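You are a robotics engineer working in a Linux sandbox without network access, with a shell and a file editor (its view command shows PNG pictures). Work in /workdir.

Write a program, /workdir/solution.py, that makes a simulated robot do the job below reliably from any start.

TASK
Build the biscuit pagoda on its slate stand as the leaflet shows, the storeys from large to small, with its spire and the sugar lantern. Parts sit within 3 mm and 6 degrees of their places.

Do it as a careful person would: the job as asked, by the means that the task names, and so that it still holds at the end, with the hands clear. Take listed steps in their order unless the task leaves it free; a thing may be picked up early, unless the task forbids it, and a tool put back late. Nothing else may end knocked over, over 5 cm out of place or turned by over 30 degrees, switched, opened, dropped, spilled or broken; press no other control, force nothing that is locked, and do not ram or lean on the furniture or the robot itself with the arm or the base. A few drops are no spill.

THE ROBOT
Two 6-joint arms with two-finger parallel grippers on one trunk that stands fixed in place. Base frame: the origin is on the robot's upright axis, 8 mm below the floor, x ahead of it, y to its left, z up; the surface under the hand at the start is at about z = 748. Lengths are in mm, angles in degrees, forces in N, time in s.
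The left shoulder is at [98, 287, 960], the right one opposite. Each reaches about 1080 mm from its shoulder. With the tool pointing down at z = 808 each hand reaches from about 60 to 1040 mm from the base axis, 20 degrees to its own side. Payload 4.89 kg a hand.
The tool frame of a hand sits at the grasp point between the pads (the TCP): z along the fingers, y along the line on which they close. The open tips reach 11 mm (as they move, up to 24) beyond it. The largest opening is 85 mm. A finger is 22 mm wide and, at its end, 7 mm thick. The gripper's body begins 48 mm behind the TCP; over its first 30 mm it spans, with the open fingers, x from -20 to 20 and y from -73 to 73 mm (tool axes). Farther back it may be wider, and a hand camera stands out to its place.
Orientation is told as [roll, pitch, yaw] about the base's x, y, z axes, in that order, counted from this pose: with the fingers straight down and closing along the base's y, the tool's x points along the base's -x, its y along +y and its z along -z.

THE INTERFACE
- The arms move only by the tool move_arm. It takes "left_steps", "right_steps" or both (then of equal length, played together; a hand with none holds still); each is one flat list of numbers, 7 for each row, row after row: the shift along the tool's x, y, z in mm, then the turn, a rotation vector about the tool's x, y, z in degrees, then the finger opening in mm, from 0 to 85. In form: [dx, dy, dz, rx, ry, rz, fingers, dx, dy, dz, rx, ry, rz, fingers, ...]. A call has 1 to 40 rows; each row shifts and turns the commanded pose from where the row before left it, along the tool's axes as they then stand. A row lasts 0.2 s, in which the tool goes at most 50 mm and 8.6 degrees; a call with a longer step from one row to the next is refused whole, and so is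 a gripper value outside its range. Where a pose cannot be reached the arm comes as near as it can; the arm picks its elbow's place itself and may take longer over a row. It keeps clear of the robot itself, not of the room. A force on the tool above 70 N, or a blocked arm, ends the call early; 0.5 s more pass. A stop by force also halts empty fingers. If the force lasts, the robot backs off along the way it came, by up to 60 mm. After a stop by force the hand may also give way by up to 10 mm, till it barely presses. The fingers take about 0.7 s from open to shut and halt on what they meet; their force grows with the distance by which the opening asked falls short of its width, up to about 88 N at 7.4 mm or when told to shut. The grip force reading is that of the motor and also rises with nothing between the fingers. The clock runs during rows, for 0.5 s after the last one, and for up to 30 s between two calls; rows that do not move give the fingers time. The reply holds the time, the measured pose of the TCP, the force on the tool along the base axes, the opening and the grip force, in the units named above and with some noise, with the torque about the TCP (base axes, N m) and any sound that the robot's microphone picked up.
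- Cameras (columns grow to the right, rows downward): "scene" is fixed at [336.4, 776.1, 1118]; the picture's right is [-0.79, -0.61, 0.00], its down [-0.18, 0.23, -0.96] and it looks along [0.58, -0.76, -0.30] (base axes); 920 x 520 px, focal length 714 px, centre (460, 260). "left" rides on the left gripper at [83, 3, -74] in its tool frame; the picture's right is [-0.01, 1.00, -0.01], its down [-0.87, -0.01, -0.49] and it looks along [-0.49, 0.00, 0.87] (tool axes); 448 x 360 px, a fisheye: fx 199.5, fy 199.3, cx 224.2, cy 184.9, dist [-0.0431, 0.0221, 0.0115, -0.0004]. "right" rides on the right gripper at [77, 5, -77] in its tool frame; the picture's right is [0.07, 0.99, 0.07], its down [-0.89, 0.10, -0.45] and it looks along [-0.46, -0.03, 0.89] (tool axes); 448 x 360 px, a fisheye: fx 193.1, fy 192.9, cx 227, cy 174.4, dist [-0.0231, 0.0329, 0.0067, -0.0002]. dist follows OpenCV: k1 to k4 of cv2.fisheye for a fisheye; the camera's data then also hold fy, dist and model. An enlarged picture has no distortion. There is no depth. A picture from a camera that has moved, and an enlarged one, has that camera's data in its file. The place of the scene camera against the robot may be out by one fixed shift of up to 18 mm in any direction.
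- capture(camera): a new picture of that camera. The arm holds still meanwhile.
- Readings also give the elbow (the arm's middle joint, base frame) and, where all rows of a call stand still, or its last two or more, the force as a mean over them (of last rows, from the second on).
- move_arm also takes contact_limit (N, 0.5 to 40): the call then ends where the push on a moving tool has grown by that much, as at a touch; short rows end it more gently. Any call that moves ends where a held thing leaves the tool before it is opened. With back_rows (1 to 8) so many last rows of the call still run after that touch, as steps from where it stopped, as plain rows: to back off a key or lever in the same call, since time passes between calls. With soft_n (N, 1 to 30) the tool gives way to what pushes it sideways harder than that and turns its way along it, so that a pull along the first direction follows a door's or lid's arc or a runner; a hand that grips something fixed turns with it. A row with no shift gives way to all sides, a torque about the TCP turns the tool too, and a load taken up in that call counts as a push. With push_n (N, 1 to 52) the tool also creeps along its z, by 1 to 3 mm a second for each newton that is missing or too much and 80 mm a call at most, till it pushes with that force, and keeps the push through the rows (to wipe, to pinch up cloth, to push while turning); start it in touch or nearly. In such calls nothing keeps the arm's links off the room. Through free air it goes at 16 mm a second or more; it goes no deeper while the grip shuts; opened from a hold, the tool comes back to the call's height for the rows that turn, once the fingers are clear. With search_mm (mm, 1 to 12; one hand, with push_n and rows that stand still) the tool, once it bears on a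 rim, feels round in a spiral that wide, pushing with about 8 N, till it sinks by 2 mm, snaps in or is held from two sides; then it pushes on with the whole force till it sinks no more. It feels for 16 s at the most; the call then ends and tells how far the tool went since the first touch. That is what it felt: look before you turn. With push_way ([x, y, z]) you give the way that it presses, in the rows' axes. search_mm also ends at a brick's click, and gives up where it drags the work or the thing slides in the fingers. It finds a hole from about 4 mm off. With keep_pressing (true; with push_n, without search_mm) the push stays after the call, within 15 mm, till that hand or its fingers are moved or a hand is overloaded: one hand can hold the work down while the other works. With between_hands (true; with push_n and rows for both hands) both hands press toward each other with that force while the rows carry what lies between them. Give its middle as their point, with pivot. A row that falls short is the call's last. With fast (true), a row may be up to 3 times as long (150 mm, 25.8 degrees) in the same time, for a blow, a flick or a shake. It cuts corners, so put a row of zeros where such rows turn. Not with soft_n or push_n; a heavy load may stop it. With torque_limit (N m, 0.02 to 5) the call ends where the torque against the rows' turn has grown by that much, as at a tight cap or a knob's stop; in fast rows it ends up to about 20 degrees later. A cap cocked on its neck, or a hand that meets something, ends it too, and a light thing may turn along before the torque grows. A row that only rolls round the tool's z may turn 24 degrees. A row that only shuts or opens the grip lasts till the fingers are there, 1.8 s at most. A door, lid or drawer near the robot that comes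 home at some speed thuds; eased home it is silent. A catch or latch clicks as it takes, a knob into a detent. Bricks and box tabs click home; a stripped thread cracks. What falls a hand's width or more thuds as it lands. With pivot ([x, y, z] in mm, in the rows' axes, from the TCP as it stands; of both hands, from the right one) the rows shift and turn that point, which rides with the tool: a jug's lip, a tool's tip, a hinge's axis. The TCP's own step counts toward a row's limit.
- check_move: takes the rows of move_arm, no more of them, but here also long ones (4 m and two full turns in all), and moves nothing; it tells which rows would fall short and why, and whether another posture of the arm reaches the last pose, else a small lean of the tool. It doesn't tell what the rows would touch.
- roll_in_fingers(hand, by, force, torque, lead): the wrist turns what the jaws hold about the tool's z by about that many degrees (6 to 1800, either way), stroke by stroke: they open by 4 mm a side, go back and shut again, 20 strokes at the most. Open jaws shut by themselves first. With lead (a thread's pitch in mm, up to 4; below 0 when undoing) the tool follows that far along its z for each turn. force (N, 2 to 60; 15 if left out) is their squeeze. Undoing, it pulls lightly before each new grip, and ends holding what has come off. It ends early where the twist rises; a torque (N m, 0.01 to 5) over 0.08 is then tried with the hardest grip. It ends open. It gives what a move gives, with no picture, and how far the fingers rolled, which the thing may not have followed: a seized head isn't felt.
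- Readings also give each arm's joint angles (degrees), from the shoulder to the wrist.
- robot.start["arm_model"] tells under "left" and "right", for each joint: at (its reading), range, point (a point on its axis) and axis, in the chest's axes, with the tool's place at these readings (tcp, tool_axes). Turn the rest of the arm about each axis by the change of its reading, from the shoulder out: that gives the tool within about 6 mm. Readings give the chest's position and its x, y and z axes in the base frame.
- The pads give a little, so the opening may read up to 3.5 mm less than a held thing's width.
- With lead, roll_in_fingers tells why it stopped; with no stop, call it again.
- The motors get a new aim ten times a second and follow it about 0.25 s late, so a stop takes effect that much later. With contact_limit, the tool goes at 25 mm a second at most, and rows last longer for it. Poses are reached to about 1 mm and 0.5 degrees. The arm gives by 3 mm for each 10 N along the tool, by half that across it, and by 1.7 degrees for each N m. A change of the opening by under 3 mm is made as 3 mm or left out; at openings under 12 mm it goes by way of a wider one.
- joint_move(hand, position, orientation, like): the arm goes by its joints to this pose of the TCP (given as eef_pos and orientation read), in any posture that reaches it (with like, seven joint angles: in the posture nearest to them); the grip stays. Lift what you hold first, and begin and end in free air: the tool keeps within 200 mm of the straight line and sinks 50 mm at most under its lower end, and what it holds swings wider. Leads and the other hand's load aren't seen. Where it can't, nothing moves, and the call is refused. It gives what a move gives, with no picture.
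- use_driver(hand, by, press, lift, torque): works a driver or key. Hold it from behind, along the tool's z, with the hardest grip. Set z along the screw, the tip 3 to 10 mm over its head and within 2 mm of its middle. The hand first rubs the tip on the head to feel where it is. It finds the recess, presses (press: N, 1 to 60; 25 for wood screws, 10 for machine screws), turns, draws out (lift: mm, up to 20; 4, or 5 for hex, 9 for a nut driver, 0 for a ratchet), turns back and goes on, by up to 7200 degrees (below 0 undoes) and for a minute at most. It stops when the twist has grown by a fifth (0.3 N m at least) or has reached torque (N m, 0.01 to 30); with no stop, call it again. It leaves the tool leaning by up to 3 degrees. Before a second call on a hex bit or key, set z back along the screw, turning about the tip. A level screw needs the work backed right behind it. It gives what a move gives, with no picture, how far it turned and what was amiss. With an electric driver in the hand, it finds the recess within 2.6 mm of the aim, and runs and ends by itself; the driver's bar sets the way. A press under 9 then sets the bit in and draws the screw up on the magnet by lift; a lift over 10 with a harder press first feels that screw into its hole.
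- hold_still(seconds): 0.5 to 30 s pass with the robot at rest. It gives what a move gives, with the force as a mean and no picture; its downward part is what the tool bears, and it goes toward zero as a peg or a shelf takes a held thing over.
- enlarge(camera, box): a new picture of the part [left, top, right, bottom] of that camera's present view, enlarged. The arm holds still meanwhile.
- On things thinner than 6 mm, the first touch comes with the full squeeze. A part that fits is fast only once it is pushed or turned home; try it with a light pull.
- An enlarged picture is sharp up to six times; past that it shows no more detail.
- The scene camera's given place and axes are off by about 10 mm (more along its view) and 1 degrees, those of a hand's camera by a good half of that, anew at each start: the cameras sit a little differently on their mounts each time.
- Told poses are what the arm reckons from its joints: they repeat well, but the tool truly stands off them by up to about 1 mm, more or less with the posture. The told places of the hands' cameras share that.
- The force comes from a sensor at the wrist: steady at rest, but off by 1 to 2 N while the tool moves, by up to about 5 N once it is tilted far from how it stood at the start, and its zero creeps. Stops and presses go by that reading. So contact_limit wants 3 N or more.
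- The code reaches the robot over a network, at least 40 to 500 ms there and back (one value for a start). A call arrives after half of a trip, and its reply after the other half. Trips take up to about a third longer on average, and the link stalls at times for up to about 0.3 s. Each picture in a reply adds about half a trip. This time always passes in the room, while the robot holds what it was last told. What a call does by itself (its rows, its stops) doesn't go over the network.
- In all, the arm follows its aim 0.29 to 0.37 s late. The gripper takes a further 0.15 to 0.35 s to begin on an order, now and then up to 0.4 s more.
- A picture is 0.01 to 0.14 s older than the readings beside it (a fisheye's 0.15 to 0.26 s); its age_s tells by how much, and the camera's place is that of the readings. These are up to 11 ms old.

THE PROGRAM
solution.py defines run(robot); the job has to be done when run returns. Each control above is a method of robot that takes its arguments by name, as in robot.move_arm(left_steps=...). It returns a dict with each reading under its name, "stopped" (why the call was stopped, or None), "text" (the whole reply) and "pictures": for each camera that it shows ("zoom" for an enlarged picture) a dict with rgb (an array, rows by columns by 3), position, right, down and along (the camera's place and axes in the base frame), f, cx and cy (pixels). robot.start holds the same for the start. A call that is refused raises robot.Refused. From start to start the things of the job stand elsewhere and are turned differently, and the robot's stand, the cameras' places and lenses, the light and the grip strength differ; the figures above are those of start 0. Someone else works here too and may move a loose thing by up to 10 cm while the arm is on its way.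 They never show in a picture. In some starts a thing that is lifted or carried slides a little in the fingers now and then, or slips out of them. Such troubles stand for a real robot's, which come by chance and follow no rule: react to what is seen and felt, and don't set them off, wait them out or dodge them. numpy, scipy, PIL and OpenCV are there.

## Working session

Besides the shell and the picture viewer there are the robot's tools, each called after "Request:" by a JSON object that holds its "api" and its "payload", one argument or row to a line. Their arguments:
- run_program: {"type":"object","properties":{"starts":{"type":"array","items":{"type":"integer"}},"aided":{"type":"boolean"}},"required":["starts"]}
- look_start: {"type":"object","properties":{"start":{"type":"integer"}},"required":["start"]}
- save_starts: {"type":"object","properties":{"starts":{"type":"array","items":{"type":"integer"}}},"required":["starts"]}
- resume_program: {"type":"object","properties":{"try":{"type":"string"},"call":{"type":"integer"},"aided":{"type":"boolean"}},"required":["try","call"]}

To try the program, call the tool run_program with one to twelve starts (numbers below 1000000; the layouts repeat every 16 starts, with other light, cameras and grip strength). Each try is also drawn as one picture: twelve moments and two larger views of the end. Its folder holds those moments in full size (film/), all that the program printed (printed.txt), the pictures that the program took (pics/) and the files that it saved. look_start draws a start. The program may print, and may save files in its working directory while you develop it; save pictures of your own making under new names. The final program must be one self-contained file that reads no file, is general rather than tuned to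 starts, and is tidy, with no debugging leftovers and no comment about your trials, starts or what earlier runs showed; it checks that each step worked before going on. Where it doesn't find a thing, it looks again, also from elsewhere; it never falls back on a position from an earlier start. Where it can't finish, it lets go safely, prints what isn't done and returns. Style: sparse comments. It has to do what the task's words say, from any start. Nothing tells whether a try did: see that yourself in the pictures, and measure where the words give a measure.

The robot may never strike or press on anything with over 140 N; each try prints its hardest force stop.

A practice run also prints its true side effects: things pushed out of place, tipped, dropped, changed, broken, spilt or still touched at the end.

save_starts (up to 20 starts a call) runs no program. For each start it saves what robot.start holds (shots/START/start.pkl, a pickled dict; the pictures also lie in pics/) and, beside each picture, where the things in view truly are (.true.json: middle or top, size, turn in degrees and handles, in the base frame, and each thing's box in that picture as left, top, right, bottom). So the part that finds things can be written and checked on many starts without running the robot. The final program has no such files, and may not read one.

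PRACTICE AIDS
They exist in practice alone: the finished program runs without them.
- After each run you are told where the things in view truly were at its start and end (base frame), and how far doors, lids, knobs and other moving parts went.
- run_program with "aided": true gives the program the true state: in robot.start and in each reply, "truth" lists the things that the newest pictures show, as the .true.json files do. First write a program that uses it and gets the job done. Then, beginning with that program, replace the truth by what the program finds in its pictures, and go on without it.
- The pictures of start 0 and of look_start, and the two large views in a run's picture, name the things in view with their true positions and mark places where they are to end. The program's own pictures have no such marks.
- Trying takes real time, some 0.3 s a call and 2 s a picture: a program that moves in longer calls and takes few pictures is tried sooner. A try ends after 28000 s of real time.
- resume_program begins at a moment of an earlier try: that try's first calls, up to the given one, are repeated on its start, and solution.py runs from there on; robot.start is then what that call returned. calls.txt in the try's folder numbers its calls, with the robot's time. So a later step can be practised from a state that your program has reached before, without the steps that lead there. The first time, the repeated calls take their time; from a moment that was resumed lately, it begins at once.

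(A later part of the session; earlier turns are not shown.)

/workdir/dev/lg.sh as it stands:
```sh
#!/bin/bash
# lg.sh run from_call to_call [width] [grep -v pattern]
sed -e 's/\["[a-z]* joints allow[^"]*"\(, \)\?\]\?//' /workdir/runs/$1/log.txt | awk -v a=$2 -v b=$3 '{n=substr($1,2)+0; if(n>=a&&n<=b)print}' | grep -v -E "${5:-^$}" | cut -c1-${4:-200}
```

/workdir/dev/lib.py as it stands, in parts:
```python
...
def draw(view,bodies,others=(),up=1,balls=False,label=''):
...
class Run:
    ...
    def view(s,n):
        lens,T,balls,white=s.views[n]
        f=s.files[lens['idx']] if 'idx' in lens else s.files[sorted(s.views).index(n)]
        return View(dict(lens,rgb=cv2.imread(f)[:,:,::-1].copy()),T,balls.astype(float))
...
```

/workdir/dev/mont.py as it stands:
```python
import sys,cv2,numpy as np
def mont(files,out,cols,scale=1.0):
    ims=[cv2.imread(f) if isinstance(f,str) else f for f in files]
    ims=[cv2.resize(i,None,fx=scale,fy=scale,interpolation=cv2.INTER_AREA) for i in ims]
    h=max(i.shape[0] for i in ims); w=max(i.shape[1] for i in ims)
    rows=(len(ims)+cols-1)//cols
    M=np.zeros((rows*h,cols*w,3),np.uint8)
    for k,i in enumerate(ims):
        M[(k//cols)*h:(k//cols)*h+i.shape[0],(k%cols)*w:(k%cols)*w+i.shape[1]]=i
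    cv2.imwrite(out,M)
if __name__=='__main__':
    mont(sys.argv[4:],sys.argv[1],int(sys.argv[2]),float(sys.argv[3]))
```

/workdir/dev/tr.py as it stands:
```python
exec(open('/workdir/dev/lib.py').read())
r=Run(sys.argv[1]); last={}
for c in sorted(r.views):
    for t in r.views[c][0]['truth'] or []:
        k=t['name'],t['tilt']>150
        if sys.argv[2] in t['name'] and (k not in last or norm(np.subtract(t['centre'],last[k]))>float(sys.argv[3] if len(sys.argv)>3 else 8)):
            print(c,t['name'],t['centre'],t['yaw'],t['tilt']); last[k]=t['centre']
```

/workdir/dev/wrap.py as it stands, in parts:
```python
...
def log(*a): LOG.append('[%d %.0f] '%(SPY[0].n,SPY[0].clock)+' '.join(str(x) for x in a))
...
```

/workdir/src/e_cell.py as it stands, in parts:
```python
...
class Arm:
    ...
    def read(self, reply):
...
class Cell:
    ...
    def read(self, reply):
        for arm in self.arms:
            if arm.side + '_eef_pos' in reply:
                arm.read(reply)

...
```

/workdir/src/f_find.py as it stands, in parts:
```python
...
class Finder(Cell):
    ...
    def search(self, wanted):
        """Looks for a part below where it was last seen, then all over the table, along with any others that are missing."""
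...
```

Request:
{"api": "run_program", "payload": {
  "starts": [3,32,39,34,72,43,46,17,20,22],
  "aided": true
}}

```text
start 3: the program ran to its end; ended at 1598 s after 935 calls; force stops 0; side effects: none; picture: runs/024_start3/film.png
truly, at the start (base frame, mm): slate pagoda stand middle [812.0, 184.0, 760.0], turned -80.0 degrees; large wall biscuit middle [870.0, 567.0, 782.0], turned -61.0 degrees; large chocolate roof middle [925.0, -3.0, 761.0], turned -96.0 degrees; large wall biscuit middle [773.0, 370.0, 782.0], turned -61.0 degrees; middle wall biscuit middle [852.0, 414.0, 782.0], turned -61.0 degrees; small wall biscuit middle [931.0, 459.0, 782.0], turned -61.0 degrees; middle chocolate roof middle [924.0, -145.0, 761.0], turned 179.0 degrees; small wall biscuit middle [791.0, 523.0, 782.0], turned -61.0 degrees; small chocolate roof middle [774.0, 3.0, 761.0], turned 102.0 degrees; middle wall biscuit middle [712.0, 478.0, 782.0], turned -61.0 degrees; gilded chocolate spire middle [824.0, -201.0, 786.0], turned -76.0 degrees; sugar lantern middle [748.0, -198.0, 784.0], turned -40.0 degrees; ornament holder middle [772.0, -143.0, 757.0], turned 38.0 degrees; biscuit holder middle [822.0, 469.0, 755.0], turned 119.0 degrees; white prep board middle [835.0, 193.0, 743.0], turned -88.0 degrees
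truly, at the end (base frame, mm): slate pagoda stand middle [812.0, 184.0, 760.0], turned -80.0 degrees; large wall biscuit middle [808.0, 208.0, 791.0], turned 10.0 degrees; large chocolate roof middle [807.0, 207.0, 824.0], turned -80.0 degrees; large wall biscuit middle [808.0, 208.0, 791.0], turned -80.0 degrees; middle wall biscuit middle [807.0, 207.0, 856.0], turned 10.0 degrees; small wall biscuit middle [807.0, 207.0, 921.0], turned -80.0 degrees; middle chocolate roof middle [807.0, 207.0, 889.0], turned -170.0 degrees; small wall biscuit middle [807.0, 207.0, 921.0], turned 10.0 degrees; small chocolate roof middle [807.0, 207.0, 953.0], turned 100.0 degrees; middle wall biscuit middle [807.0, 208.0, 856.0], turned -80.0 degrees; gilded chocolate spire middle [807.0, 207.0, 992.0], turned -56.0 degrees; sugar lantern middle [792.0, 108.0, 784.0], turned 20.0 degrees; ornament holder middle [772.0, -143.0, 757.0], turned 38.0 degrees; biscuit holder middle [822.0, 469.0, 755.0], turned 119.0 degrees
The pagoda is built, with its spire and lantern.
calls 935 clock 1598.5 cpu 96

start 32: the program ran to its end; ended at 1729 s after 1012 calls; force stops 0; side effects: none; picture: runs/024_start32/film.png
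truly, at the start (base frame, mm): slate pagoda stand middle [799.0, 161.0, 771.0], turned -105.0 degrees; large wall biscuit middle [745.0, 346.0, 793.0], turned 76.0 degrees; large chocolate roof middle [908.0, -77.0, 772.0], turned 176.0 degrees; large wall biscuit middle [950.0, 421.0, 793.0], turned 76.0 degrees; middle wall biscuit middle [863.0, 443.0, 793.0], turned 76.0 degrees; small wall biscuit middle [775.0, 465.0, 793.0], turned 76.0 degrees; middle chocolate roof middle [888.0, -216.0, 772.0], turned 169.0 degrees; small wall biscuit middle [833.0, 324.0, 793.0], turned 76.0 degrees; small chocolate roof middle [732.0, -56.0, 772.0], turned 36.0 degrees; middle wall biscuit middle [920.0, 302.0, 793.0], turned 76.0 degrees; gilded chocolate spire middle [652.0, -166.0, 785.0], turned 119.0 degrees; sugar lantern middle [821.0, -284.0, 791.0], turned -80.0 degrees; ornament holder middle [756.0, -200.0, 767.0], turned -90.0 degrees
truly, at the end (base frame, mm): slate pagoda stand middle [799.0, 161.0, 771.0], turned -105.0 degrees; large wall biscuit middle [805.0, 184.0, 802.0], turned -15.0 degrees; large chocolate roof middle [805.0, 184.0, 834.0], turned 165.0 degrees; large wall biscuit middle [805.0, 184.0, 802.0], turned 75.0 degrees; middle wall biscuit middle [805.0, 184.0, 866.0], turned -15.0 degrees; small wall biscuit middle [805.0, 184.0, 931.0], turned 75.0 degrees; middle chocolate roof middle [805.0, 184.0, 899.0], turned -105.0 degrees; small wall biscuit middle [805.0, 184.0, 931.0], turned 166.0 degrees; small chocolate roof middle [805.0, 184.0, 963.0], turned 76.0 degrees; middle wall biscuit middle [805.0, 184.0, 866.0], turned 75.0 degrees; gilded chocolate spire middle [805.0, 184.0, 1001.0], turned 151.0 degrees; sugar lantern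 middle [748.0, 101.0, 795.0], turned -47.0 degrees; ornament holder middle [756.0, -200.0, 767.0], turned -90.0 degrees; biscuit holder middle [848.0, 383.0, 766.0], turned -104.0 degrees
Setback: stopped in row 6 (right hand): the held thing left the tool; the commanded pose is now the measured one.
Setback: the middle roof is not in the fingers.
The pagoda is built, with its spire and lantern.
calls 1012 clock 1728.5 cpu 103

start 39: the program ran to its end; ended at 2090 s after 1146 calls; force stops 0; side effects: none; picture: runs/024_start39/film.png
truly, at the start (base frame, mm): slate pagoda stand middle [765.0, 136.0, 772.0], turned 105.0 degrees; large wall biscuit middle [901.0, 458.0, 794.0], turned -91.0 degrees; large chocolate roof middle [919.0, -58.0, 773.0], turned -87.0 degrees; large wall biscuit middle [718.0, 339.0, 794.0], turned -91.0 degrees; middle wall biscuit middle [808.0, 337.0, 794.0], turned -91.0 degrees; small wall biscuit middle [899.0, 335.0, 794.0], turned -91.0 degrees; middle chocolate roof middle [935.0, -207.0, 773.0], turned -86.0 degrees; small wall biscuit middle [811.0, 460.0, 794.0], turned -91.0 degrees; small chocolate roof middle [782.0, -75.0, 773.0], turned 75.0 degrees; middle wall biscuit middle [721.0, 462.0, 794.0], turned -91.0 degrees; gilded chocolate spire middle [753.0, -348.0, 757.0], turned 2.0 degrees; sugar lantern middle [710.0, -253.0, 792.0], turned 81.0 degrees; biscuit holder middle [810.0, 399.0, 767.0], turned 89.0 degrees; ornament holder middle [797.0, -207.0, 769.0], turned -86.0 degrees; white prep board middle [849.0, 142.0, 755.0], turned -86.0 degrees
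truly, at the end (base frame, mm): slate pagoda stand middle [765.0, 136.0, 772.0], turned 105.0 degrees; large wall biscuit middle [771.0, 114.0, 803.0], turned -166.0 degrees; large chocolate roof middle [772.0, 114.0, 836.0], turned -75.0 degrees; large wall biscuit middle [771.0, 113.0, 803.0], turned 105.0 degrees; middle wall biscuit middle [771.0, 114.0, 868.0], turned -166.0 degrees; small wall biscuit middle [771.0, 113.0, 932.0], turned 104.0 degrees; middle chocolate roof middle [771.0, 113.0, 900.0], turned -76.0 degrees; small wall biscuit middle [771.0, 113.0, 932.0], turned -166.0 degrees; small chocolate roof middle [771.0, 113.0, 965.0], turned 105.0 degrees; middle wall biscuit middle [771.0, 113.0, 868.0], turned 104.0 degrees; gilded chocolate spire middle [770.0, 113.0, 1003.0], turned 90.0 degrees; sugar lantern middle [779.0, 214.0, 796.0], turned -97.0 degrees; ornament holder middle [797.0, -207.0, 769.0], turned -86.0 degrees; biscuit holder middle [810.0, 399.0, 767.0], turned 89.0 degrees
Setback: the fingers did not get hold of the sugar lantern.
Setback: the sugar lantern is no longer where it was.
Setback: the sugar lantern is not in the fingers.
Setback: the sugar lantern does not come free.
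The pagoda is built, with its spire and lantern.
calls 1146 clock 2089.9 cpu 118

start 34: the program ran to its end; ended at 1845 s after 1017 calls; force stops 0; side effects: none; picture: runs/024_start34/film.png
truly, at the start (base frame, mm): slate pagoda stand middle [904.0, 81.0, 758.0], turned -16.0 degrees; large wall biscuit middle [934.0, 183.0, 780.0], turned 156.0 degrees; large chocolate roof middle [938.0, -187.0, 759.0], turned -108.0 degrees; large wall biscuit middle [897.0, 394.0, 780.0], turned 156.0 degrees; middle wall biscuit middle [860.0, 314.0, 780.0], turned 156.0 degrees; small wall biscuit middle [824.0, 233.0, 780.0], turned -25.0 degrees; middle chocolate roof middle [920.0, -325.0, 759.0], turned -108.0 degrees; small wall biscuit middle [970.0, 264.0, 780.0], turned 156.0 degrees; small chocolate roof middle [776.0, -180.0, 759.0], turned -102.0 degrees; middle wall biscuit middle [1007.0, 344.0, 780.0], turned 156.0 degrees; gilded chocolate spire middle [637.0, -330.0, 743.0], turned 71.0 degrees; sugar lantern middle [780.0, -471.0, 766.0], turned 38.0 degrees; ornament holder middle [777.0, -303.0, 755.0], turned -95.0 degrees; white prep board middle [882.0, 28.0, 741.0], turned -95.0 degrees; biscuit holder middle [915.0, 289.0, 754.0], turned -24.0 degrees
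truly, at the end (base frame, mm): slate pagoda stand middle [904.0, 81.0, 758.0], turned -16.0 degrees; large wall biscuit middle [881.0, 87.0, 789.0], turned 74.0 degrees; large chocolate roof middle [881.0, 88.0, 821.0], turned -16.0 degrees; large wall biscuit middle [881.0, 88.0, 789.0], turned 164.0 degrees; middle wall biscuit middle [881.0, 88.0, 852.0], turned -106.0 degrees; small wall biscuit middle [882.0, 88.0, 916.0], turned -17.0 degrees; middle chocolate roof middle [882.0, 88.0, 884.0], turned -16.0 degrees; small wall biscuit middle [882.0, 87.0, 916.0], turned 73.0 degrees; small chocolate roof middle [882.0, 88.0, 947.0], turned -107.0 degrees; middle wall biscuit middle [882.0, 88.0, 852.0], turned 164.0 degrees; gilded chocolate spire middle [882.0, 88.0, 985.0], turned -70.0 degrees; sugar lantern middle [962.0, 31.0, 782.0], turned 30.0 degrees; ornament holder middle [777.0, -303.0, 755.0], turned -95.0 degrees
The pagoda is built, with its spire and lantern.
calls 1017 clock 1844.7 cpu 142

start 72: the program ran to its end; ended at 1941 s after 947 calls; force stops 0; side effects: none; picture: runs/024_start72/film.png
truly, at the start (base frame, mm): slate pagoda stand middle [814.0, -18.0, 765.0], turned 9.0 degrees; large wall biscuit middle [991.0, 316.0, 788.0], turned -108.0 degrees; large chocolate roof middle [919.0, -191.0, 766.0], turned 86.0 degrees; large wall biscuit middle [775.0, 252.0, 788.0], turned -108.0 degrees; middle wall biscuit middle [864.0, 223.0, 788.0], turned -108.0 degrees; small wall biscuit middle [952.0, 195.0, 788.0], turned -108.0 degrees; middle chocolate roof middle [907.0, -342.0, 766.0], turned -83.0 degrees; small wall biscuit middle [903.0, 344.0, 788.0], turned -108.0 degrees; small chocolate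 roof middle [768.0, -189.0, 766.0], turned 82.0 degrees; middle wall biscuit middle [815.0, 373.0, 788.0], turned -108.0 degrees; gilded chocolate spire middle [603.0, -285.0, 749.0], turned -85.0 degrees; sugar lantern middle [766.0, -233.0, 778.0], turned 2.0 degrees; ornament holder middle [767.0, -317.0, 762.0], turned -94.0 degrees
truly, at the end (base frame, mm): slate pagoda stand middle [814.0, -18.0, 765.0], turned 9.0 degrees; large wall biscuit middle [790.0, -22.0, 797.0], turned 99.0 degrees; large chocolate roof middle [790.0, -22.0, 831.0], turned 99.0 degrees; large wall biscuit middle [790.0, -22.0, 797.0], turned -171.0 degrees; middle wall biscuit middle [790.0, -22.0, 864.0], turned 99.0 degrees; small wall biscuit middle [790.0, -22.0, 930.0], turned -171.0 degrees; middle chocolate roof middle [790.0, -22.0, 897.0], turned -81.0 degrees; small wall biscuit middle [790.0, -22.0, 930.0], turned 99.0 degrees; small chocolate roof middle [790.0, -22.0, 964.0], turned 99.0 degrees; middle wall biscuit middle [791.0, -22.0, 864.0], turned -171.0 degrees; gilded chocolate spire middle [790.0, -22.0, 1003.0], turned 51.0 degrees; sugar lantern middle [892.0, -40.0, 790.0], turned 19.0 degrees; ornament holder middle [767.0, -317.0, 762.0], turned -94.0 degrees
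The pagoda is built, with its spire and lantern.
calls 947 clock 1941.2 cpu 100

start 43: the simulator could not run this start; take another

start 46: the program ran to its end; ended at 1934 s after 1046 calls; force stops 0; side effects: none; picture: runs/024_start46/film.png
truly, at the start (base frame, mm): slate pagoda stand middle [732.0, 31.0, 769.0], turned -151.0 degrees; large wall biscuit middle [752.0, 282.0, 790.0], turned 76.0 degrees; large chocolate roof middle [936.0, -159.0, 769.0], turned 178.0 degrees; large wall biscuit middle [956.0, 358.0, 790.0], turned 76.0 degrees; middle wall biscuit middle [869.0, 380.0, 790.0], turned 77.0 degrees; small wall biscuit middle [782.0, 401.0, 790.0], turned 76.0 degrees; middle chocolate roof middle [935.0, -293.0, 769.0], turned 86.0 degrees; small wall biscuit middle [840.0, 260.0, 790.0], turned 76.0 degrees; small chocolate roof middle [761.0, -153.0, 769.0], turned -66.0 degrees; middle wall biscuit middle [927.0, 239.0, 790.0], turned 76.0 degrees; gilded chocolate spire middle [634.0, -211.0, 753.0], turned 94.0 degrees; sugar lantern middle [654.0, -260.0, 760.0], turned -91.0 degrees; biscuit holder middle [854.0, 320.0, 764.0], turned -104.0 degrees; ornament holder middle [778.0, -299.0, 765.0], turned -89.0 degrees
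truly, at the end (base frame, mm): slate pagoda stand middle [732.0, 31.0, 769.0], turned -151.0 degrees; large wall biscuit middle [752.0, 43.0, 800.0], turned -61.0 degrees; large chocolate roof middle [752.0, 42.0, 832.0], turned -151.0 degrees; large wall biscuit middle [752.0, 42.0, 800.0], turned 29.0 degrees; middle wall biscuit middle [752.0, 43.0, 864.0], turned -61.0 degrees; small wall biscuit middle [751.0, 43.0, 928.0], turned 29.0 degrees; middle chocolate roof middle [752.0, 43.0, 896.0], turned 119.0 degrees; small wall biscuit middle [751.0, 43.0, 928.0], turned 119.0 degrees; small chocolate roof middle [751.0, 44.0, 961.0], turned -61.0 degrees; middle wall biscuit middle [751.0, 43.0, 864.0], turned 29.0 degrees; gilded chocolate spire middle [751.0, 44.0, 999.0], turned -79.0 degrees; sugar lantern middle [654.0, 25.0, 793.0], turned -153.0 degrees; ornament holder middle [778.0, -299.0, 765.0], turned -89.0 degrees; biscuit holder middle [854.0, 320.0, 764.0], turned -104.0 degrees
Setback: the fingers did not get hold of the large roof.
Setback: the large roof is no longer where it was.
The pagoda is built, with its spire and lantern.
calls 1046 clock 1934.0 cpu 110

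start 17: the program crashed; ended at 3661 s after 1750 calls; force stops 0; side effects: pagoda spire on the floor; picture: runs/024_start17/film.png
truly, at the start (base frame, mm): slate pagoda stand middle [817.0, 89.0, 760.0], turned 14.0 degrees; large wall biscuit middle [968.0, 378.0, 783.0], turned -118.0 degrees; large chocolate roof middle [917.0, -101.0, 761.0], turned 89.0 degrees; large wall biscuit middle [743.0, 353.0, 783.0], turned -118.0 degrees; middle wall biscuit middle [826.0, 309.0, 783.0], turned -118.0 degrees; small wall biscuit middle [908.0, 265.0, 783.0], turned -118.0 degrees; middle chocolate roof middle [908.0, -236.0, 761.0], turned -91.0 degrees; small wall biscuit middle [886.0, 422.0, 783.0], turned -118.0 degrees; small chocolate roof middle [766.0, -76.0, 761.0], turned 164.0 degrees; middle wall biscuit middle [804.0, 466.0, 783.0], turned -118.0 degrees; gilded chocolate spire middle [1022.0, -221.0, 776.0], turned 101.0 degrees; sugar lantern middle [816.0, -272.0, 781.0], turned 112.0 degrees; ornament holder middle [764.0, -238.0, 757.0], turned -91.0 degrees; white prep board middle [849.0, 92.0, 743.0], turned -91.0 degrees; biscuit holder middle [856.0, 366.0, 755.0], turned 62.0 degrees
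truly, at the end (base frame, mm): slate pagoda stand middle [817.0, 89.0, 760.0], turned 14.0 degrees; large wall biscuit middle [792.0, 83.0, 793.0], turned 104.0 degrees; large chocolate roof middle [792.0, 83.0, 826.0], turned 104.0 degrees; large wall biscuit middle [792.0, 83.0, 793.0], turned -166.0 degrees; middle wall biscuit middle [792.0, 83.0, 860.0], turned 103.0 degrees; small wall biscuit middle [793.0, 83.0, 926.0], turned -167.0 degrees; middle chocolate roof middle [792.0, 83.0, 893.0], turned -77.0 degrees; small wall biscuit middle [792.0, 83.0, 926.0], turned 103.0 degrees; small chocolate roof middle [793.0, 83.0, 960.0], turned -167.0 degrees; middle wall biscuit middle [792.0, 83.0, 860.0], turned -167.0 degrees; gilded chocolate spire middle [496.0, 6.0, 5.0], turned -91.0 degrees; sugar lantern middle [897.0, 73.0, 785.0], turned 44.0 degrees; biscuit holder middle [856.0, 366.0, 755.0], turned 62.0 degrees; white prep board middle [849.0, 92.0, 743.0], turned -91.0 degrees; ornament holder middle [764.0, -238.0, 757.0], turned -91.0 degrees; leaflet middle [1145.0, 208.0, 870.0], turned -92.0 degrees
Setback: stopped in row 9 (right hand): the held thing left the tool; the commanded pose is now the measured one.
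Setback: the spire is not in the fingers.
Setback: the spire is not in the fingers.
Setback: the spire is not to be found.
calls 1751 clock 3660.8 cpu 599
Traceback (most recent call last):
  File "solution.py", line 2167, in run
    try: _run(SPY[0])
         ~~~~^^^^^^^^
  File "solution.py", line 2062, in run
    builder.build()
    ~~~~~~~~~~~~~^^
  File "solution.py", line 2032, in build
    self.advance()
    ~~~~~~~~~~~~^^
  File "solution.py", line 2162, in _advance
    STATES[SPY[0].n]=_pk.loads(_pk.dumps(_state(s))); log('STATE'); return _adv(s)
                                                                           ~~~~^^^
  File "solution.py", line 2016, in advance
    self.search(part)
    ~~~~~~~~~~~^^^^^^
  File "solution.py", line 2130, in g
    try: r=f(s,*a,**k)
           ~^^^^^^^^^^
  File "solution.py", line 1446, in search
    self.hunt(views, kind)
    ~~~~~~~~~^^^^^^^^^^^^^
  File "solution.py", line 1423, in hunt
    self.examine(point, missing)
    ~~~~~~~~~~~~^^^^^^^^^^^^^^^^
  File "solution.py", line 2130, in g
    try: r=f(s,*a,**k)
           ~^^^^^^^^^^
  File "solution.py", line 1384, in examine
    views = self.look(arm, point, radius, [], elevation=42)
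  File "solution.py", line 2130, in g
    try: r=f(s,*a,**k)
           ~^^^^^^^^^^
  File "solution.py", line 1182, in look
    self.wait()
    ~~~~~~~~~^^
  File "solution.py", line 1046, in wait
    self.read(self.robot.hold_still(seconds=seconds))
              ~~~~~~~~~~~~~~~~~~~~~^^^^^^^^^^^^^^^^^
  File "solution.py", line 2079, in g
    if s.n>1750: raise KeyError('dev call limit')
                 ^^^^^^^^^^^^^^^^^^^^^^^^^^^^^^^^
KeyError: 'dev call limit'

start 20: the program ran to its end; ended at 2258 s after 1225 calls; force stops 0; side effects: none; picture: runs/024_start20/film.png
truly, at the start (base frame, mm): slate pagoda stand middle [871.0, 90.0, 758.0], turned 99.0 degrees; large wall biscuit middle [942.0, 385.0, 780.0], turned -100.0 degrees; large chocolate roof middle [932.0, -120.0, 759.0], turned 14.0 degrees; large wall biscuit middle [737.0, 293.0, 780.0], turned -100.0 degrees; middle wall biscuit middle [829.0, 277.0, 780.0], turned -100.0 degrees; small wall biscuit middle [920.0, 260.0, 780.0], turned -100.0 degrees; middle chocolate roof middle [905.0, -288.0, 759.0], turned 71.0 degrees; small wall biscuit middle [851.0, 401.0, 780.0], turned -100.0 degrees; small chocolate roof middle [762.0, -113.0, 759.0], turned -18.0 degrees; middle wall biscuit middle [760.0, 417.0, 780.0], turned -100.0 degrees; gilded chocolate spire middle [811.0, -396.0, 773.0], turned -64.0 degrees; sugar lantern middle [695.0, -304.0, 779.0], turned -131.0 degrees; ornament holder middle [774.0, -274.0, 754.0], turned -90.0 degrees; biscuit holder middle [840.0, 339.0, 753.0], turned 80.0 degrees
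truly, at the end (base frame, mm): slate pagoda stand middle [871.0, 90.0, 758.0], turned 99.0 degrees; large wall biscuit middle [875.0, 65.0, 790.0], turned -172.0 degrees; large chocolate roof middle [875.0, 65.0, 823.0], turned 8.0 degrees; large wall biscuit middle [875.0, 65.0, 790.0], turned 98.0 degrees; middle wall biscuit middle [875.0, 65.0, 856.0], turned -172.0 degrees; small wall biscuit middle [875.0, 66.0, 922.0], turned -82.0 degrees; middle chocolate roof middle [874.0, 65.0, 889.0], turned 98.0 degrees; small wall biscuit middle [875.0, 66.0, 922.0], turned -172.0 degrees; small chocolate roof middle [875.0, 66.0, 955.0], turned 8.0 degrees; middle wall biscuit middle [874.0, 65.0, 856.0], turned 98.0 degrees; gilded chocolate spire middle [875.0, 65.0, 995.0], turned -172.0 degrees; sugar lantern middle [894.0, 167.0, 782.0], turned -120.0 degrees; ornament holder middle [774.0, -274.0, 754.0], turned -90.0 degrees; biscuit holder middle [840.0, 339.0, 753.0], turned 80.0 degrees
Setback: the fingers did not get hold of the sugar lantern.
Setback: the fingers did not get hold of the sugar lantern.
Setback: stopped in row 19 (right hand): the held thing left the tool; the commanded pose is now the measured one.
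Setback: the spire is not in the fingers.
The pagoda is built, with its spire and lantern.
calls 1225 clock 2257.5 cpu 135

start 22: the program ran to its end; ended at 1862 s after 945 calls; force stops 0; side effects: none; picture: runs/024_start22/film.png
truly, at the start (base frame, mm): slate pagoda stand middle [811.0, 144.0, 772.0], turned -33.0 degrees; large wall biscuit middle [741.0, 348.0, 794.0], turned 55.0 degrees; large chocolate roof middle [921.0, -104.0, 773.0], turned 99.0 degrees; large wall biscuit middle [965.0, 347.0, 794.0], turned 55.0 degrees; middle wall biscuit middle [889.0, 399.0, 794.0], turned 55.0 degrees; small wall biscuit middle [813.0, 452.0, 794.0], turned 55.0 degrees; middle chocolate roof middle [919.0, -255.0, 773.0], turned 177.0 degrees; small wall biscuit middle [817.0, 295.0, 794.0], turned 55.0 degrees; small chocolate roof middle [756.0, -86.0, 773.0], turned -87.0 degrees; middle wall biscuit middle [894.0, 243.0, 794.0], turned 55.0 degrees; gilded chocolate spire middle [682.0, -265.0, 799.0], turned -35.0 degrees; sugar lantern middle [710.0, -384.0, 781.0], turned 129.0 degrees; ornament holder middle [768.0, -225.0, 768.0], turned -92.0 degrees; biscuit holder middle [853.0, 347.0, 767.0], turned -125.0 degrees
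truly, at the end (base frame, mm): slate pagoda stand middle [811.0, 144.0, 772.0], turned -33.0 degrees; large wall biscuit middle [790.0, 157.0, 804.0], turned -123.0 degrees; large chocolate roof middle [790.0, 157.0, 837.0], turned 147.0 degrees; large wall biscuit middle [790.0, 157.0, 804.0], turned -33.0 degrees; middle wall biscuit middle [790.0, 157.0, 870.0], turned 57.0 degrees; small wall biscuit middle [789.0, 156.0, 936.0], turned -33.0 degrees; middle chocolate roof middle [789.0, 157.0, 903.0], turned -123.0 degrees; small wall biscuit middle [789.0, 156.0, 936.0], turned 57.0 degrees; small chocolate roof middle [789.0, 157.0, 969.0], turned -123.0 degrees; middle wall biscuit middle [789.0, 157.0, 870.0], turned -33.0 degrees; gilded chocolate spire middle [789.0, 157.0, 1009.0], turned 6.0 degrees; sugar lantern middle [853.0, 76.0, 797.0], turned -135.0 degrees; ornament holder middle [768.0, -225.0, 768.0], turned -92.0 degrees; biscuit holder middle [853.0, 347.0, 767.0], turned -125.0 degrees
The pagoda is built, with its spire and lantern.
calls 945 clock 1861.6 cpu 96
```

```bash
cd /workdir && python dev/summ.py 024_start{3,32,39,34,72,46,17,20,22} | sed -E 's/ m3 p[13]\(-?0\.[0-9]\) T 0\.[0-9]\/0\.[0-9]//g'
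```

```text
024_start3 L:lwu@205 F2,6 | L:lwd@268 F7 | L:lr@353 F21 | L:mwu@413 F5 | L:mwd@471 F0,6 | R:mr@555 F16 | L:swu@613 F4 | L:swd@670 F4 | L:sr@750 F21 | R:sl@808 F16 | L:s@865 F8
024_start32 L:lwu@205 F0,4 | L:lwd@266 F4 | L:lr@349 F13 | L:mwu@409 F4 | L:mwd@472 F2,4 | R:mr@549 F12 m0 p0(0.0)   | R:mr@627 F12 | L:swu@683 F1,4 | L:swd@738 F1,4 | L:sr@827 F13 | R:sl@885 F18 | L:s@944 F6,7
024_start39 L:lwu@205 F3,8 | L:lwd@262 F2,8 m5 p7(-0.0) FT 0.4/0.2 | R:lr@408 F23 | L:mwu@460 F1,7 | L:mwd@526 F0,5 | R:mr@608 F18 | L:swu@667 F0,7 | L:swd@729 F9 | L:sr@808 F17 | L:sl@871 F4,1 m0 p0(0.0)   | L:sl@894 F m0 p0(0.0)   | L:sl@961 F3 m0 p0(0.0)   | L:sl@988 F4,4 m0 p0(0.0)   | R:sl@1010 F8 | R:s@1071 F5,6
024_start34 L:lwu@253 F2,7 | L:lwd@339 F3,7 | R:lr@419 F10 | L:mwu@474 F5 | L:mwd@534 F4 | R:mr@611 F10 | L:swu@663 F6 | L:swd@723 F0,0,0,3,1,3 m4 p3(-0.1) T 0.8/0.9 | L:sr@823 F16 | R:sl@884 F15 | R:s@940 F6,5,6
024_start72 L:lwu@205 F18 | L:lwd@267 F4 | R:lr@347 F21 | L:mwu@398 F3 | L:mwd@450 F2,2,3 | R:mr@534 F21 | L:swu@597 F1,2,2,2 | L:swd@660 F3,2,3 | R:sl@745 F21 m0 p0(0.0)   | R:sr@765 F22 | R:sl@819 F21 | L:s@879 F8
024_start46 L:lwu@205 F4 | L:lwd@262 F12 m3 p4(0.2) T 0.3/0.5 | R:lr@355 F0,0,0,0,0,0 m0 p0(0.0)   | R:lr@379 F m0 p0(0.0)   | R:lr@443 F18 | L:mwu@498 F8 | L:mwd@557 F10 | R:mr@650 F13 | L:swu@714 F0,8 | L:swd@774 F12 | R:sr@861 F14 | R:sl@912 F2,7 | L:s@982 F3,7
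024_start17 L:lwu@205 F2,4 | L:lwd@268 F3,5 | R:lr@358 F14 | L:mwu@411 F6 | L:mwd@469 F2,4 | R:mr@541 F14 | L:swu@602 F3,4 | L:swd@668 F5 | L:sr@743 F14 | L:sl@796 F17 | R:s@865 F7 m0 p0(0.0)   | R:s@891 F5,9 m1 p0(0.0)  26.6/1.6
024_start20 L:lwu@217 F8 | L:lwd@274 F8 m7 p14(0.5) FFT 0.2/0.5 | R:lr@509 F17 | L:mwu@566 F8 | L:mwd@618 F7 | R:mr@701 F17 | L:swu@760 F0,5 | L:swd@819 F2,6 | L:sr@902 F17 | L:sl@960 F4,2 m0 p0(0.0)   | L:sl@979 F16,8 m0 p0(0.0)   | L:sl@998 F5,6,5,6 | R:s@1064 F4,5,6 m0 p0(0.0)   | R:s@1152 F1,5,6
024_start22 L:lwu@205 F5 | L:lwd@266 F7 | R:lr@351 F17 | L:mwu@407 F7 | L:mwd@468 F13 | R:mr@551 F18 | L:swu@609 F3,9 | L:swd@670 F2,8 | L:sr@754 F24 | R:sl@812 F6,7 | L:s@874 F6
```

```bash
cd /workdir && cat > dev/mv.sh <<'E'
#!/bin/bash
# mv.sh run a b : compact moves, seizes and setbacks
/workdir/dev/lg.sh $1 $2 $3 400 | grep -E " mv |> seize|= measure|track|SETBACK in (seize|place|pick)|pushed_back -?[0-9]" | sed -E 's/^\[([0-9]+) [0-9]+\] +/\1 /; s/stopped in row ([0-9]+) \([a-z]* hand\): (.{28}).*/STOP\1 \2/; s/, /,/g; s/ +/ /g; s/\[ /[/g' | cut -c1-${4:-150}
E
chmod +x dev/mv.sh; dev/mv.sh 024_start17 865 912 | grep -v "mv l"; python dev/tr.py 024_start17 spire 5
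```

```text
865 R125 track sugar lantern [861,864,865] q 0.75 [896.67 72.43 752.77] [-0.07 0.55 -106.48] moved 0.14 0.41
865 = measure sugar lantern True [861,864,865] q 0.79 0.91 rel [-0.51 -0.15 0.52] [-0.06 0.58 -0. ] hold [-63.84 89.95 545.26] [138.81 -28.02 -117.82]
865 > seize right spire Grip([-4.25 0. 40.1 ] [180. 30. 180.] w19.8 c0.99) [0. 0. 0.] [0. 0. -96.]
866 mv r 3 [761.3,-57.0,842.6] [59.0,-36.8,-28.4] F [3.8,-1.8,-0.5] w 85.0 85.2 0.0 
867 mv r 11 [973.0,-237.0,905.0] [0.0,-30.1,11.7] F [1.5,-1.0,0.3] w 85.0 85.2 0.2 
869 R127 track spire [869] q 1.05 [1022.3 -221.82 735.3 ] [1.33 0.13 103.41] moved 2.42 1.20
870 mv r 3 [973.0,-237.0,904.9] [0.0,-30.1,11.6] F [1.2,-1.2,0.2] w 29.8 30.0 0.0 
871 mv r 6 [995.8,-224.6,818.8] [-0.2,-28.6,7.9] F [1.5,-1.3,0.3] w 29.8 30.0 0.1 
873 R128 track spire [869,873] q 0.97 [1021.28 -222.15 737.1 ] [0.67 0.07 103.41] moved 2.09 0.66
874 mv r 5 5 [1004.2,-223.4,801.2] [-0.5,-29.0,7.6] F [1.7,-1.4,0.2] w 29.8 30.0 0.1 
875 mv r 14 5 [1018.0,-222.3,776.9] [0.0,-29.3,7.3] F [1.2,-1.0,0.6] w 29.8 30.0 0.0 
876 mv r 3 [1017.8,-222.2,776.6] [-0.2,-29.7,7.5] F [1.3,-1.6,0.4] w 17.3 19.6 7.3 
877 mv r 7 15 [1017.7,-221.9,796.5] [-0.2,-29.7,7.5] F [1.5,-1.5,-0.9] w 17.3 19.6 7.2 
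879 R129 track slate stand [879] q 0.90 [792.84 82.05 771.52] [0.2 0.06 13.52] moved 0.95 0.16
880 mv r 23 [933.5,-95.3,925.5] [0.5,-29.2,10.1] F [1.6,-1.5,-0.4] w 17.3 16.8 0.0 STOP9 the held thing left the tool
880 !! SETBACK in place STOP9 the held thing left the tool
883 mv r 16 [885.7,-120.1,888.7] [-0.1,-33.0,20.4] F [1.3,-1.4,0.0] w 17.3 16.8 0.1 
886 mv r 12 [933.9,-151.2,888.9] [-0.2,-33.0,80.4] F [2.8,-0.1,0.9] w 17.3 16.8 0.0 
889 mv r 38 [893.6,-59.7,939.5] [18.6,-4.5,-112.9] F [0.5,-0.9,0.0] w 17.3 16.8 0.0 
891 > seize right spire Grip([-18.89 0. 26.74] [-0. 90. 0.] w19.8 c1.23) [0. 0. 0.] [0. 0. -8.54]
892 mv r 3 [893.6,-59.7,939.6] [18.5,-4.6,-112.9] F [0.6,-0.8,0.2] w 85.0 85.2 0.1 
893 mv r 24 [915.5,-128.8,886.2] [-0.2,-30.0,34.9] F [2.2,-0.1,0.4] w 85.0 85.2 0.0 
895 R130 track spire [895] q 1.03 [963.03 -132.53 762.89] [176.28 83.12 -75.88] moved 3.38 1.25
896 mv r 3 [915.5,-128.7,885.3] [-0.2,-30.0,34.8] F [2.0,-0.3,0.3] w 29.8 30.0 0.1 
897 mv r 15 [943.2,-102.0,827.5] [-8.1,6.6,108.1] F [1.3,-0.5,0.3] w 29.8 30.0 0.1 
899 R131 track spire [895,899] q 0.80 [966. -130.38 759.06] [174.99 83.97 -76.46] moved 5.30 1.10
900 mv r 7 5 [950.2,-102.0,802.4] [-8.3,6.2,108.5] F [1.0,-0.7,0.0] w 29.8 30.0 0.2 
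901 mv r 15 5 [954.8,-103.8,775.1] [-7.9,5.9,108.6] F [0.5,0.0,1.6] w 29.8 30.0 0.0 
902 mv r 3 [954.8,-103.8,775.1] [-7.9,5.9,108.6] F [1.2,-0.5,2.6] w 29.8 30.0 0.1 
903 mv r 3 [954.7,-103.8,775.1] [-7.9,5.8,108.6] F [1.1,-0.8,4.0] w 29.8 30.0 0.1 
904 mv r 3 [954.7,-103.9,775.1] [-7.9,5.8,108.6] F [1.1,-0.5,4.1] w 29.8 30.0 0.0 
905 mv r 3 [954.6,-103.9,775.0] [-7.9,5.8,108.5] F [0.8,-0.6,5.5] w 29.8 30.0 0.2 
906 mv r 3 [953.8,-104.0,774.8] [-7.7,5.8,108.6] F [-2.0,-1.4,6.0] w 17.3 18.8 5.2 
907 mv r 3 [953.6,-104.1,774.9] [-7.6,5.7,108.6] F [0.6,-0.9,0.4] w 27.8 27.6 0.1 
908 mv r 3 [953.6,-104.1,774.9] [-7.6,5.7,108.6] F [0.4,-0.8,0.1] w 17.2 19.6 8.6 
909 mv r 7 15 [954.5,-103.3,791.8] [-7.9,6.0,108.6] F [1.0,-0.5,-1.0] w 17.2 19.6 9.0 
911 R132 track slate stand [911] q 0.84 [792.7 82.15 771.62] [0.2 0.05 13.52] moved 0.79 0.16
912 mv r 38 [773.6,80.3,1013.1] [-150.6,-89.8,162.4] F [1.7,-4.2,-2.3] w 17.2 19.6 9.1 
10 gilded chocolate spire [1022.0, -221.0, 776.0] 101.0 0
879 gilded chocolate spire [1022.0, -221.0, 796.0] 101.0 1
885 gilded chocolate spire [954.0, -94.0, 757.0] -119.0 96
911 gilded chocolate spire [953.0, -93.0, 773.0] -31.0 97
916 gilded chocolate spire [791.0, 84.0, 1026.0] 14.0 2
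922 gilded chocolate spire [765.0, 75.0, 989.0] 48.0 75
928 gilded chocolate spire [754.0, 74.0, 970.0] 176.0 136
934 gilded chocolate spire [496.0, 6.0, 5.0] -91.0 96
```

```bash
cd /workdir && dev/mv.sh 024_start46 355 384 | grep -v "mv l"; python dev/tr.py 024_start46 "large choc" 2 | head -3
```

```text
355 R41 track large wall,slot down [351,354,355] q 0.91 [752.01 41.58 799.73] [0.19 -0.13 -61.03] moved 0.44 0.26
355 = measure large wall,slot down True [351,354,355] q 0.91 0.85 0.94 rel [0.01 -0.24 0.21] [0.22 -0.37 -0.14] hold [-39.43 -61.32 464.36] [173.65 -4
355 > seize right large roof Grip([-1.26 0. 38.6 ] [180. 6. 180.] w47.2 c0.12) [0. 0. 0.] [0. 0. 180.]
356 mv r 13 [899.3,-166.3,889.2] [-0.2,-29.8,16.4] F [0.1,-0.8,0.9] w 85.0 85.0 0.0 
358 R43 track large roof [358] q 0.95 [935.66 -159.9 757.07] [-0.14 0.18 178.48] moved 0.14 0.11
359 mv r 3 [899.2,-165.9,889.4] [-0.2,-29.8,16.4] F [0.0,-1.2,1.0] w 59.2 59.3 0.1 
360 mv r 7 [928.2,-159.2,845.8] [0.3,-6.5,-1.4] F [-0.3,-0.4,1.7] w 59.2 59.3 0.0 
362 R44 track large roof [358,362] q 0.92 [935.49 -159.88 757.26] [-0.15 0.14 178.48] moved 0.26 0.04
363 mv r 6 5 [932.0,-159.6,822.9] [0.4,-5.9,-1.4] F [-0.5,-0.1,0.9] w 59.2 59.3 0.0 
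364 mv r 14 5 [934.8,-159.3,796.6] [0.1,-6.2,-1.9] F [-0.1,-0.6,1.2] w 59.2 59.3 0.0 
365 mv r 3 [934.6,-159.6,795.7] [0.1,-6.2,-1.9] F [0.1,-0.5,0.6] w 59.2 59.3 0.1 
366 mv r 3 [934.7,-159.6,795.6] [0.1,-6.2,-1.9] F [-0.2,-0.6,0.8] w 45.6 45.2 0.2 
367 mv r 3 [934.7,-159.6,795.6] [0.1,-6.2,-1.9] F [-0.1,-0.5,0.6] w 55.2 55.4 0.0 
368 mv r 3 [934.7,-159.6,795.6] [0.1,-6.2,-1.9] F [0.1,-0.3,1.1] w 45.1 45.2 0.1 
369 mv r 3 [934.7,-159.6,795.6] [0.1,-6.2,-1.9] F [-0.1,-0.6,0.8] w 54.8 55.4 0.0 
370 mv r 3 [934.7,-159.6,795.6] [0.1,-6.2,-1.9] F [-0.3,-0.6,1.0] w 44.7 45.2 0.0 
371 mv r 3 [934.7,-159.6,795.6] [0.1,-6.2,-1.9] F [0.0,-0.7,0.7] w 54.4 54.2 0.0 
372 mv r 3 [934.7,-159.6,795.6] [0.1,-6.2,-1.9] F [0.0,-0.4,0.7] w 44.2 44.5 0.0 
373 mv r 3 [934.7,-159.6,795.6] [0.1,-6.2,-1.9] F [0.0,-0.7,0.9] w 55.2 55.4 0.1 
374 mv r 3 [934.7,-159.6,795.6] [0.1,-6.2,-1.9] F [0.1,-0.6,1.2] w 43.7 44.1 0.0 
375 mv r 3 [934.7,-159.6,795.6] [0.1,-6.2,-1.9] F [-0.1,-0.5,0.4] w 54.8 55.4 0.0 
376 mv r 3 [934.7,-159.6,795.6] [0.1,-6.2,-1.9] F [0.0,-0.9,0.6] w 43.2 43.3 0.1 
377 mv r 3 [934.7,-159.6,795.6] [0.1,-6.2,-1.9] F [0.0,-0.6,0.7] w 59.2 59.3 0.0 
378 mv r 12 [929.1,-159.1,845.9] [-0.2,-6.0,-1.5] F [-0.4,-0.5,0.9] w 59.2 59.3 0.0 
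378 !! SETBACK in seize the fingers did not get hold of the large roof
378 !! SETBACK in pick the fingers did not get hold of the large roof
379 > seize right large roof Grip([-1.26 0. 38.6 ] [180. 6. 180.] w47.2 c0.12) [0. 0. 0.] [0. 0. 180.]
380 mv r 3 [929.2,-159.2,846.0] [-0.2,-6.0,-1.5] F [-0.1,-0.6,1.1] w 85.0 85.0 0.0 
381 mv r 8 [899.6,-165.9,890.2] [0.2,-30.0,16.5] F [-0.4,-1.4,-0.2] w 85.0 85.0 0.0 
383 R45 track large roof [383] q 0.06 [939.73 -155.72 761.15] [2.21 5.55 178.76] moved 7.10 5.90
383 R46 track large roof [383] q 0.04 [944.21 -176.27 756.32] [3.28 7.88 177.18] moved 18.60 8.60
383 !! SETBACK in seize the large roof is no longer where it was
383 !! SETBACK in pick the large roof is no longer where it was
10 large chocolate roof [936.0, -159.0, 769.0] 178.0 0
383 large chocolate roof [942.0, -77.0, 769.0] 177.0 0
456 large chocolate roof [942.0, -76.0, 789.0] 177.0 0
```

```bash
cd /workdir && dev/mv.sh 024_start17 913 936 170; python - <<'E'
exec(open('/workdir/dev/lib.py').read())
r=Run('024_start17'); cs=[c for c in sorted(r.views) if 912<c<935]
ims=[cv2.resize(draw(r.view(c),[],label=str(c)),(330,330)) for c in cs]
while len(ims)%4: ims.append(ims[0]*0)
cv2.imwrite('/tmp/a.png',np.vstack([np.hstack(ims[i:i+4]) for i in range(0,len(ims),4)]))
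E
```

```text
914 mv l 11 [773.0,186.8,1090.8] [-0.1,-50.7,-84.5] F [-0.3,0.4,1.3] w 39.6 40.0 0.1 
917 R133 track spire [916,917] q 0.69 [790.76 82.02 987.59] [-1.76 -0.28 11.3 ] moved 2.04 1.69
917 = measure spire True [916,917] q 0.68 0.86 rel [-0.83 0.46 26.63] [-1.61 -0.26 0.01] hold [26.39 -0.95 17.64] [101.93 -89.59 -103.36]
918 mv r 4 4 [774.4,79.4,1003.7] [87.5,-88.2,-75.7] F [1.7,-4.6,0.2] w 17.2 16.0 0.5 STOP4 the held thing left the tool
920 mv l 4 [800.6,188.8,1086.6] [0.0,-51.1,-99.8] F [-0.4,0.0,1.0] w 39.6 40.0 0.0 
923 mv l 16 [727.1,176.6,1078.2] [-48.8,-31.2,13.3] F [-1.3,-0.7,0.9] w 39.6 40.0 0.1 
926 mv l 15 [714.4,-24.3,1141.5] [-0.1,-38.9,50.2] F [-1.1,0.2,2.1] w 39.6 40.0 0.0 
929 !! SETBACK in place the spire is not in the fingers
931 mv r 26 [580.8,-253.4,1068.1] [0.1,-48.2,54.8] F [3.4,-0.5,-0.1] w 17.2 16.0 0.1 ['heard: thud,thud,thud,thud']
932 mv l 15 [732.0,100.0,1114.7] [0.1,-33.2,-24.9] F [-1.4,-1.0,0.5] w 39.6 40.0 0.0 
935 mv l 15 [758.8,29.0,1113.1] [0.0,-33.2,50.1] F [-1.0,0.3,1.6] w 39.6 40.0 0.1 
```

View /tmp/a.png

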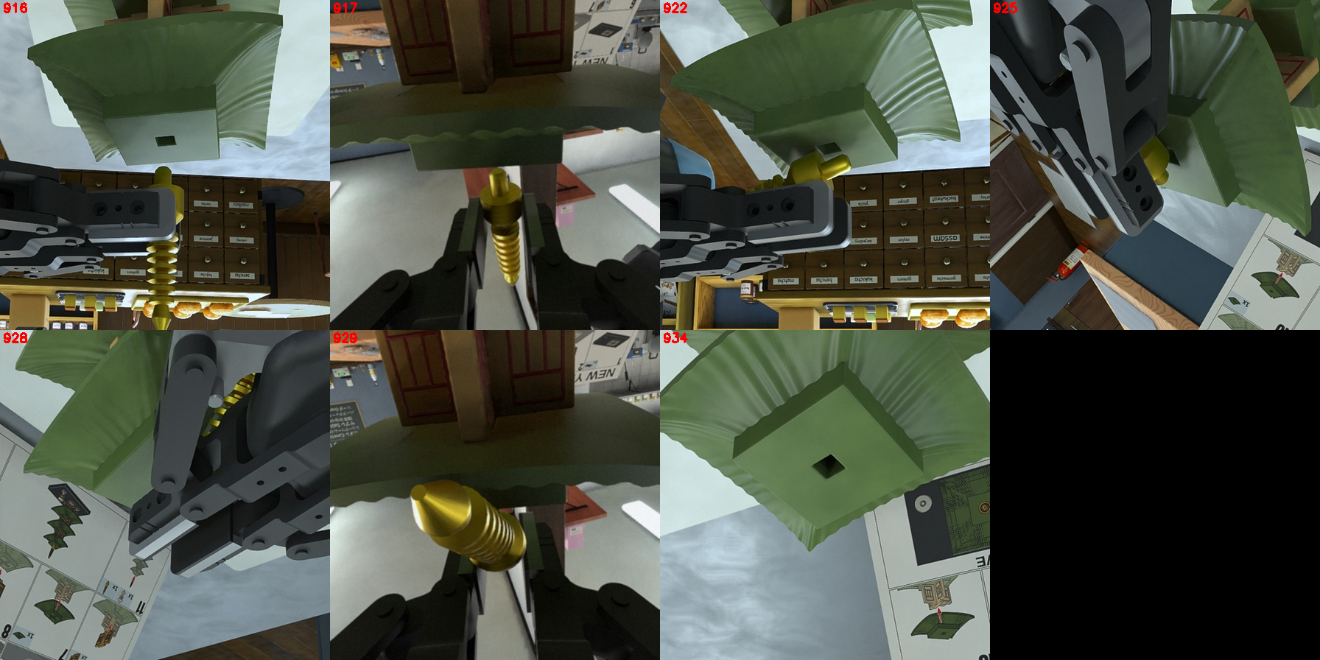

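```bash
cd /workdir && cat > dev/slides.py <<'E'
import sys,re
for run in sys.argv[1:]:
    out=[];first=False;inal=False
    for l in open('/workdir/runs/%s/log.txt'%run):
        t=l.split('] ',1)[-1]
        if t.startswith('> align'): inal=True; nm=''.join(x[0] for x in t.replace(',','').split()[3:] if x!='slot')
        if t.startswith(('< align','!! SET')): inal=False
        m=re.search(r'track .* moved ([\d.]+) ([\d.]+)',t)
        if inal and m and (float(m[1])>1.6 or float(m[2])>2): out.append('%s@%s %s/%s'%(nm,l.split()[0][1:],m[1][:-1],m[2][:-1]))
    print(run,'; '.join(out))
E
python dev/slides.py 023_start{12,3,0,10,13,7} 024_start{3,32,39,34,72,46,17,20,22}; dev/mv.sh 024_start20 1064 1090 | grep -v "mv l" | grep -E "seize|w 1[0-9]\.[0-9] " | head -8;  dev/mv.sh 024_start32 549 570 | grep -v "mv l" | grep -E "seize|w 4[0-9]\.[0-9] " | head -4; grep -h "> seize [a-z]* spire" runs/02[34]*/log.txt | sed -E 's/.*Grip\((.*) w.*/\1/; s/ +/ /g' | tr '\n' ';'
```

```text
023_start12 mwu@496 4.8/0.5; swu@732 5.8/5.8
023_start3 
023_start0 
023_start10 
023_start13 
023_start7 mwu@450 2.8/1.3; swu@673 1.7/0.7
024_start3 
024_start32 
024_start39 
024_start34 swd@757 0.8/3.1; swd@769 1.6/3.5
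024_start72 
024_start46 
024_start17 s@917 2.0/1.6
024_start20 
024_start22 
1064 > seize right spire Grip([-4.25 0. 39.8 ] [180. 30. 180.] w19.5 c0.99) [0. 0. 0.] [0. 0. 168.]
1078 mv r 3 [806.6,-396.3,774.6] [0.1,-29.3,-3.7] F [0.6,0.4,1.1] w 17.7 18.8 4.4 STOP3 the held thing left the tool
1081 mv r 3 [806.6,-396.2,774.6] [0.1,-29.3,-3.7] F [0.4,0.2,1.0] w 17.5 18.8 4.8 
1083 mv r 3 [806.6,-396.2,774.6] [0.1,-29.3,-3.7] F [0.5,0.4,1.0] w 17.4 18.8 6.0 
1084 mv r 7 15 [806.7,-396.3,794.4] [0.1,-29.3,-3.7] F [0.5,0.4,0.3] w 17.4 18.8 5.3 
1087 mv r 25 [855.3,24.1,1046.8] [-0.1,-29.8,23.8] F [0.0,0.0,0.6] w 17.4 17.2 0.1 STOP19 the held thing left the tool
1090 mv r 18 [577.8,-246.5,1070.7] [-0.1,-47.9,54.9] F [1.0,0.4,0.6] w 17.4 17.2 0.1 
549 > seize right middle roof Grip([-4.29 0. 40.21] [180. 30. 180.] w47.1 c0.60) [0. 0. 0.] [0. 0. 90.]
559 mv r 3 [883.3,-215.0,799.5] [0.2,-30.3,-10.8] F [0.0,0.2,-0.1] w 43.6 47.2 12.0 
560 mv r 7 15 [883.4,-215.0,818.8] [0.3,-30.3,-10.9] F [0.5,0.6,-2.3] w 43.6 47.2 12.1 
563 mv r 22 [860.0,-121.9,860.0] [-1.5,-24.9,12.2] F [0.0,1.0,-0.6] w 43.6 44.0 0.0 STOP6 the held thing left the tool
[ 0.9 0. 40.31] [180. 15. 180.];[-18.9 0. 26.5] [-0. 90. 0.];[ 0. 0. 38.63] [180. 0. 180.];[ 0. 0. 38.63] [180. 0. 180.];[-4.27 0. 38.82] [180. 30. 180.];[-4.25 0. 40.1 ] [180. 30. 180.];[-18.89 0. 26.74] [-0. 90. 0.];[-4.25 0. 39.8 ] [180. 30. 180.];[-4.25 0. 39.8 ] [180. 30. 180.];[ 0.9 0. 40.11] [180. 15. 180.];[-4.26 0. 39.43] [180. 30. 180.];[ 0. 0. 38.77] [180. 0. 180.];[-18.93 0. 25.52] [-0. 90. 0.];[-18.92 0. 25.89] [-0. 90. 0.];[-18.92 0. 25.89] [-0. 90. 0.];[-18.89 0. 26.61] [-0. 90. 0.];
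```

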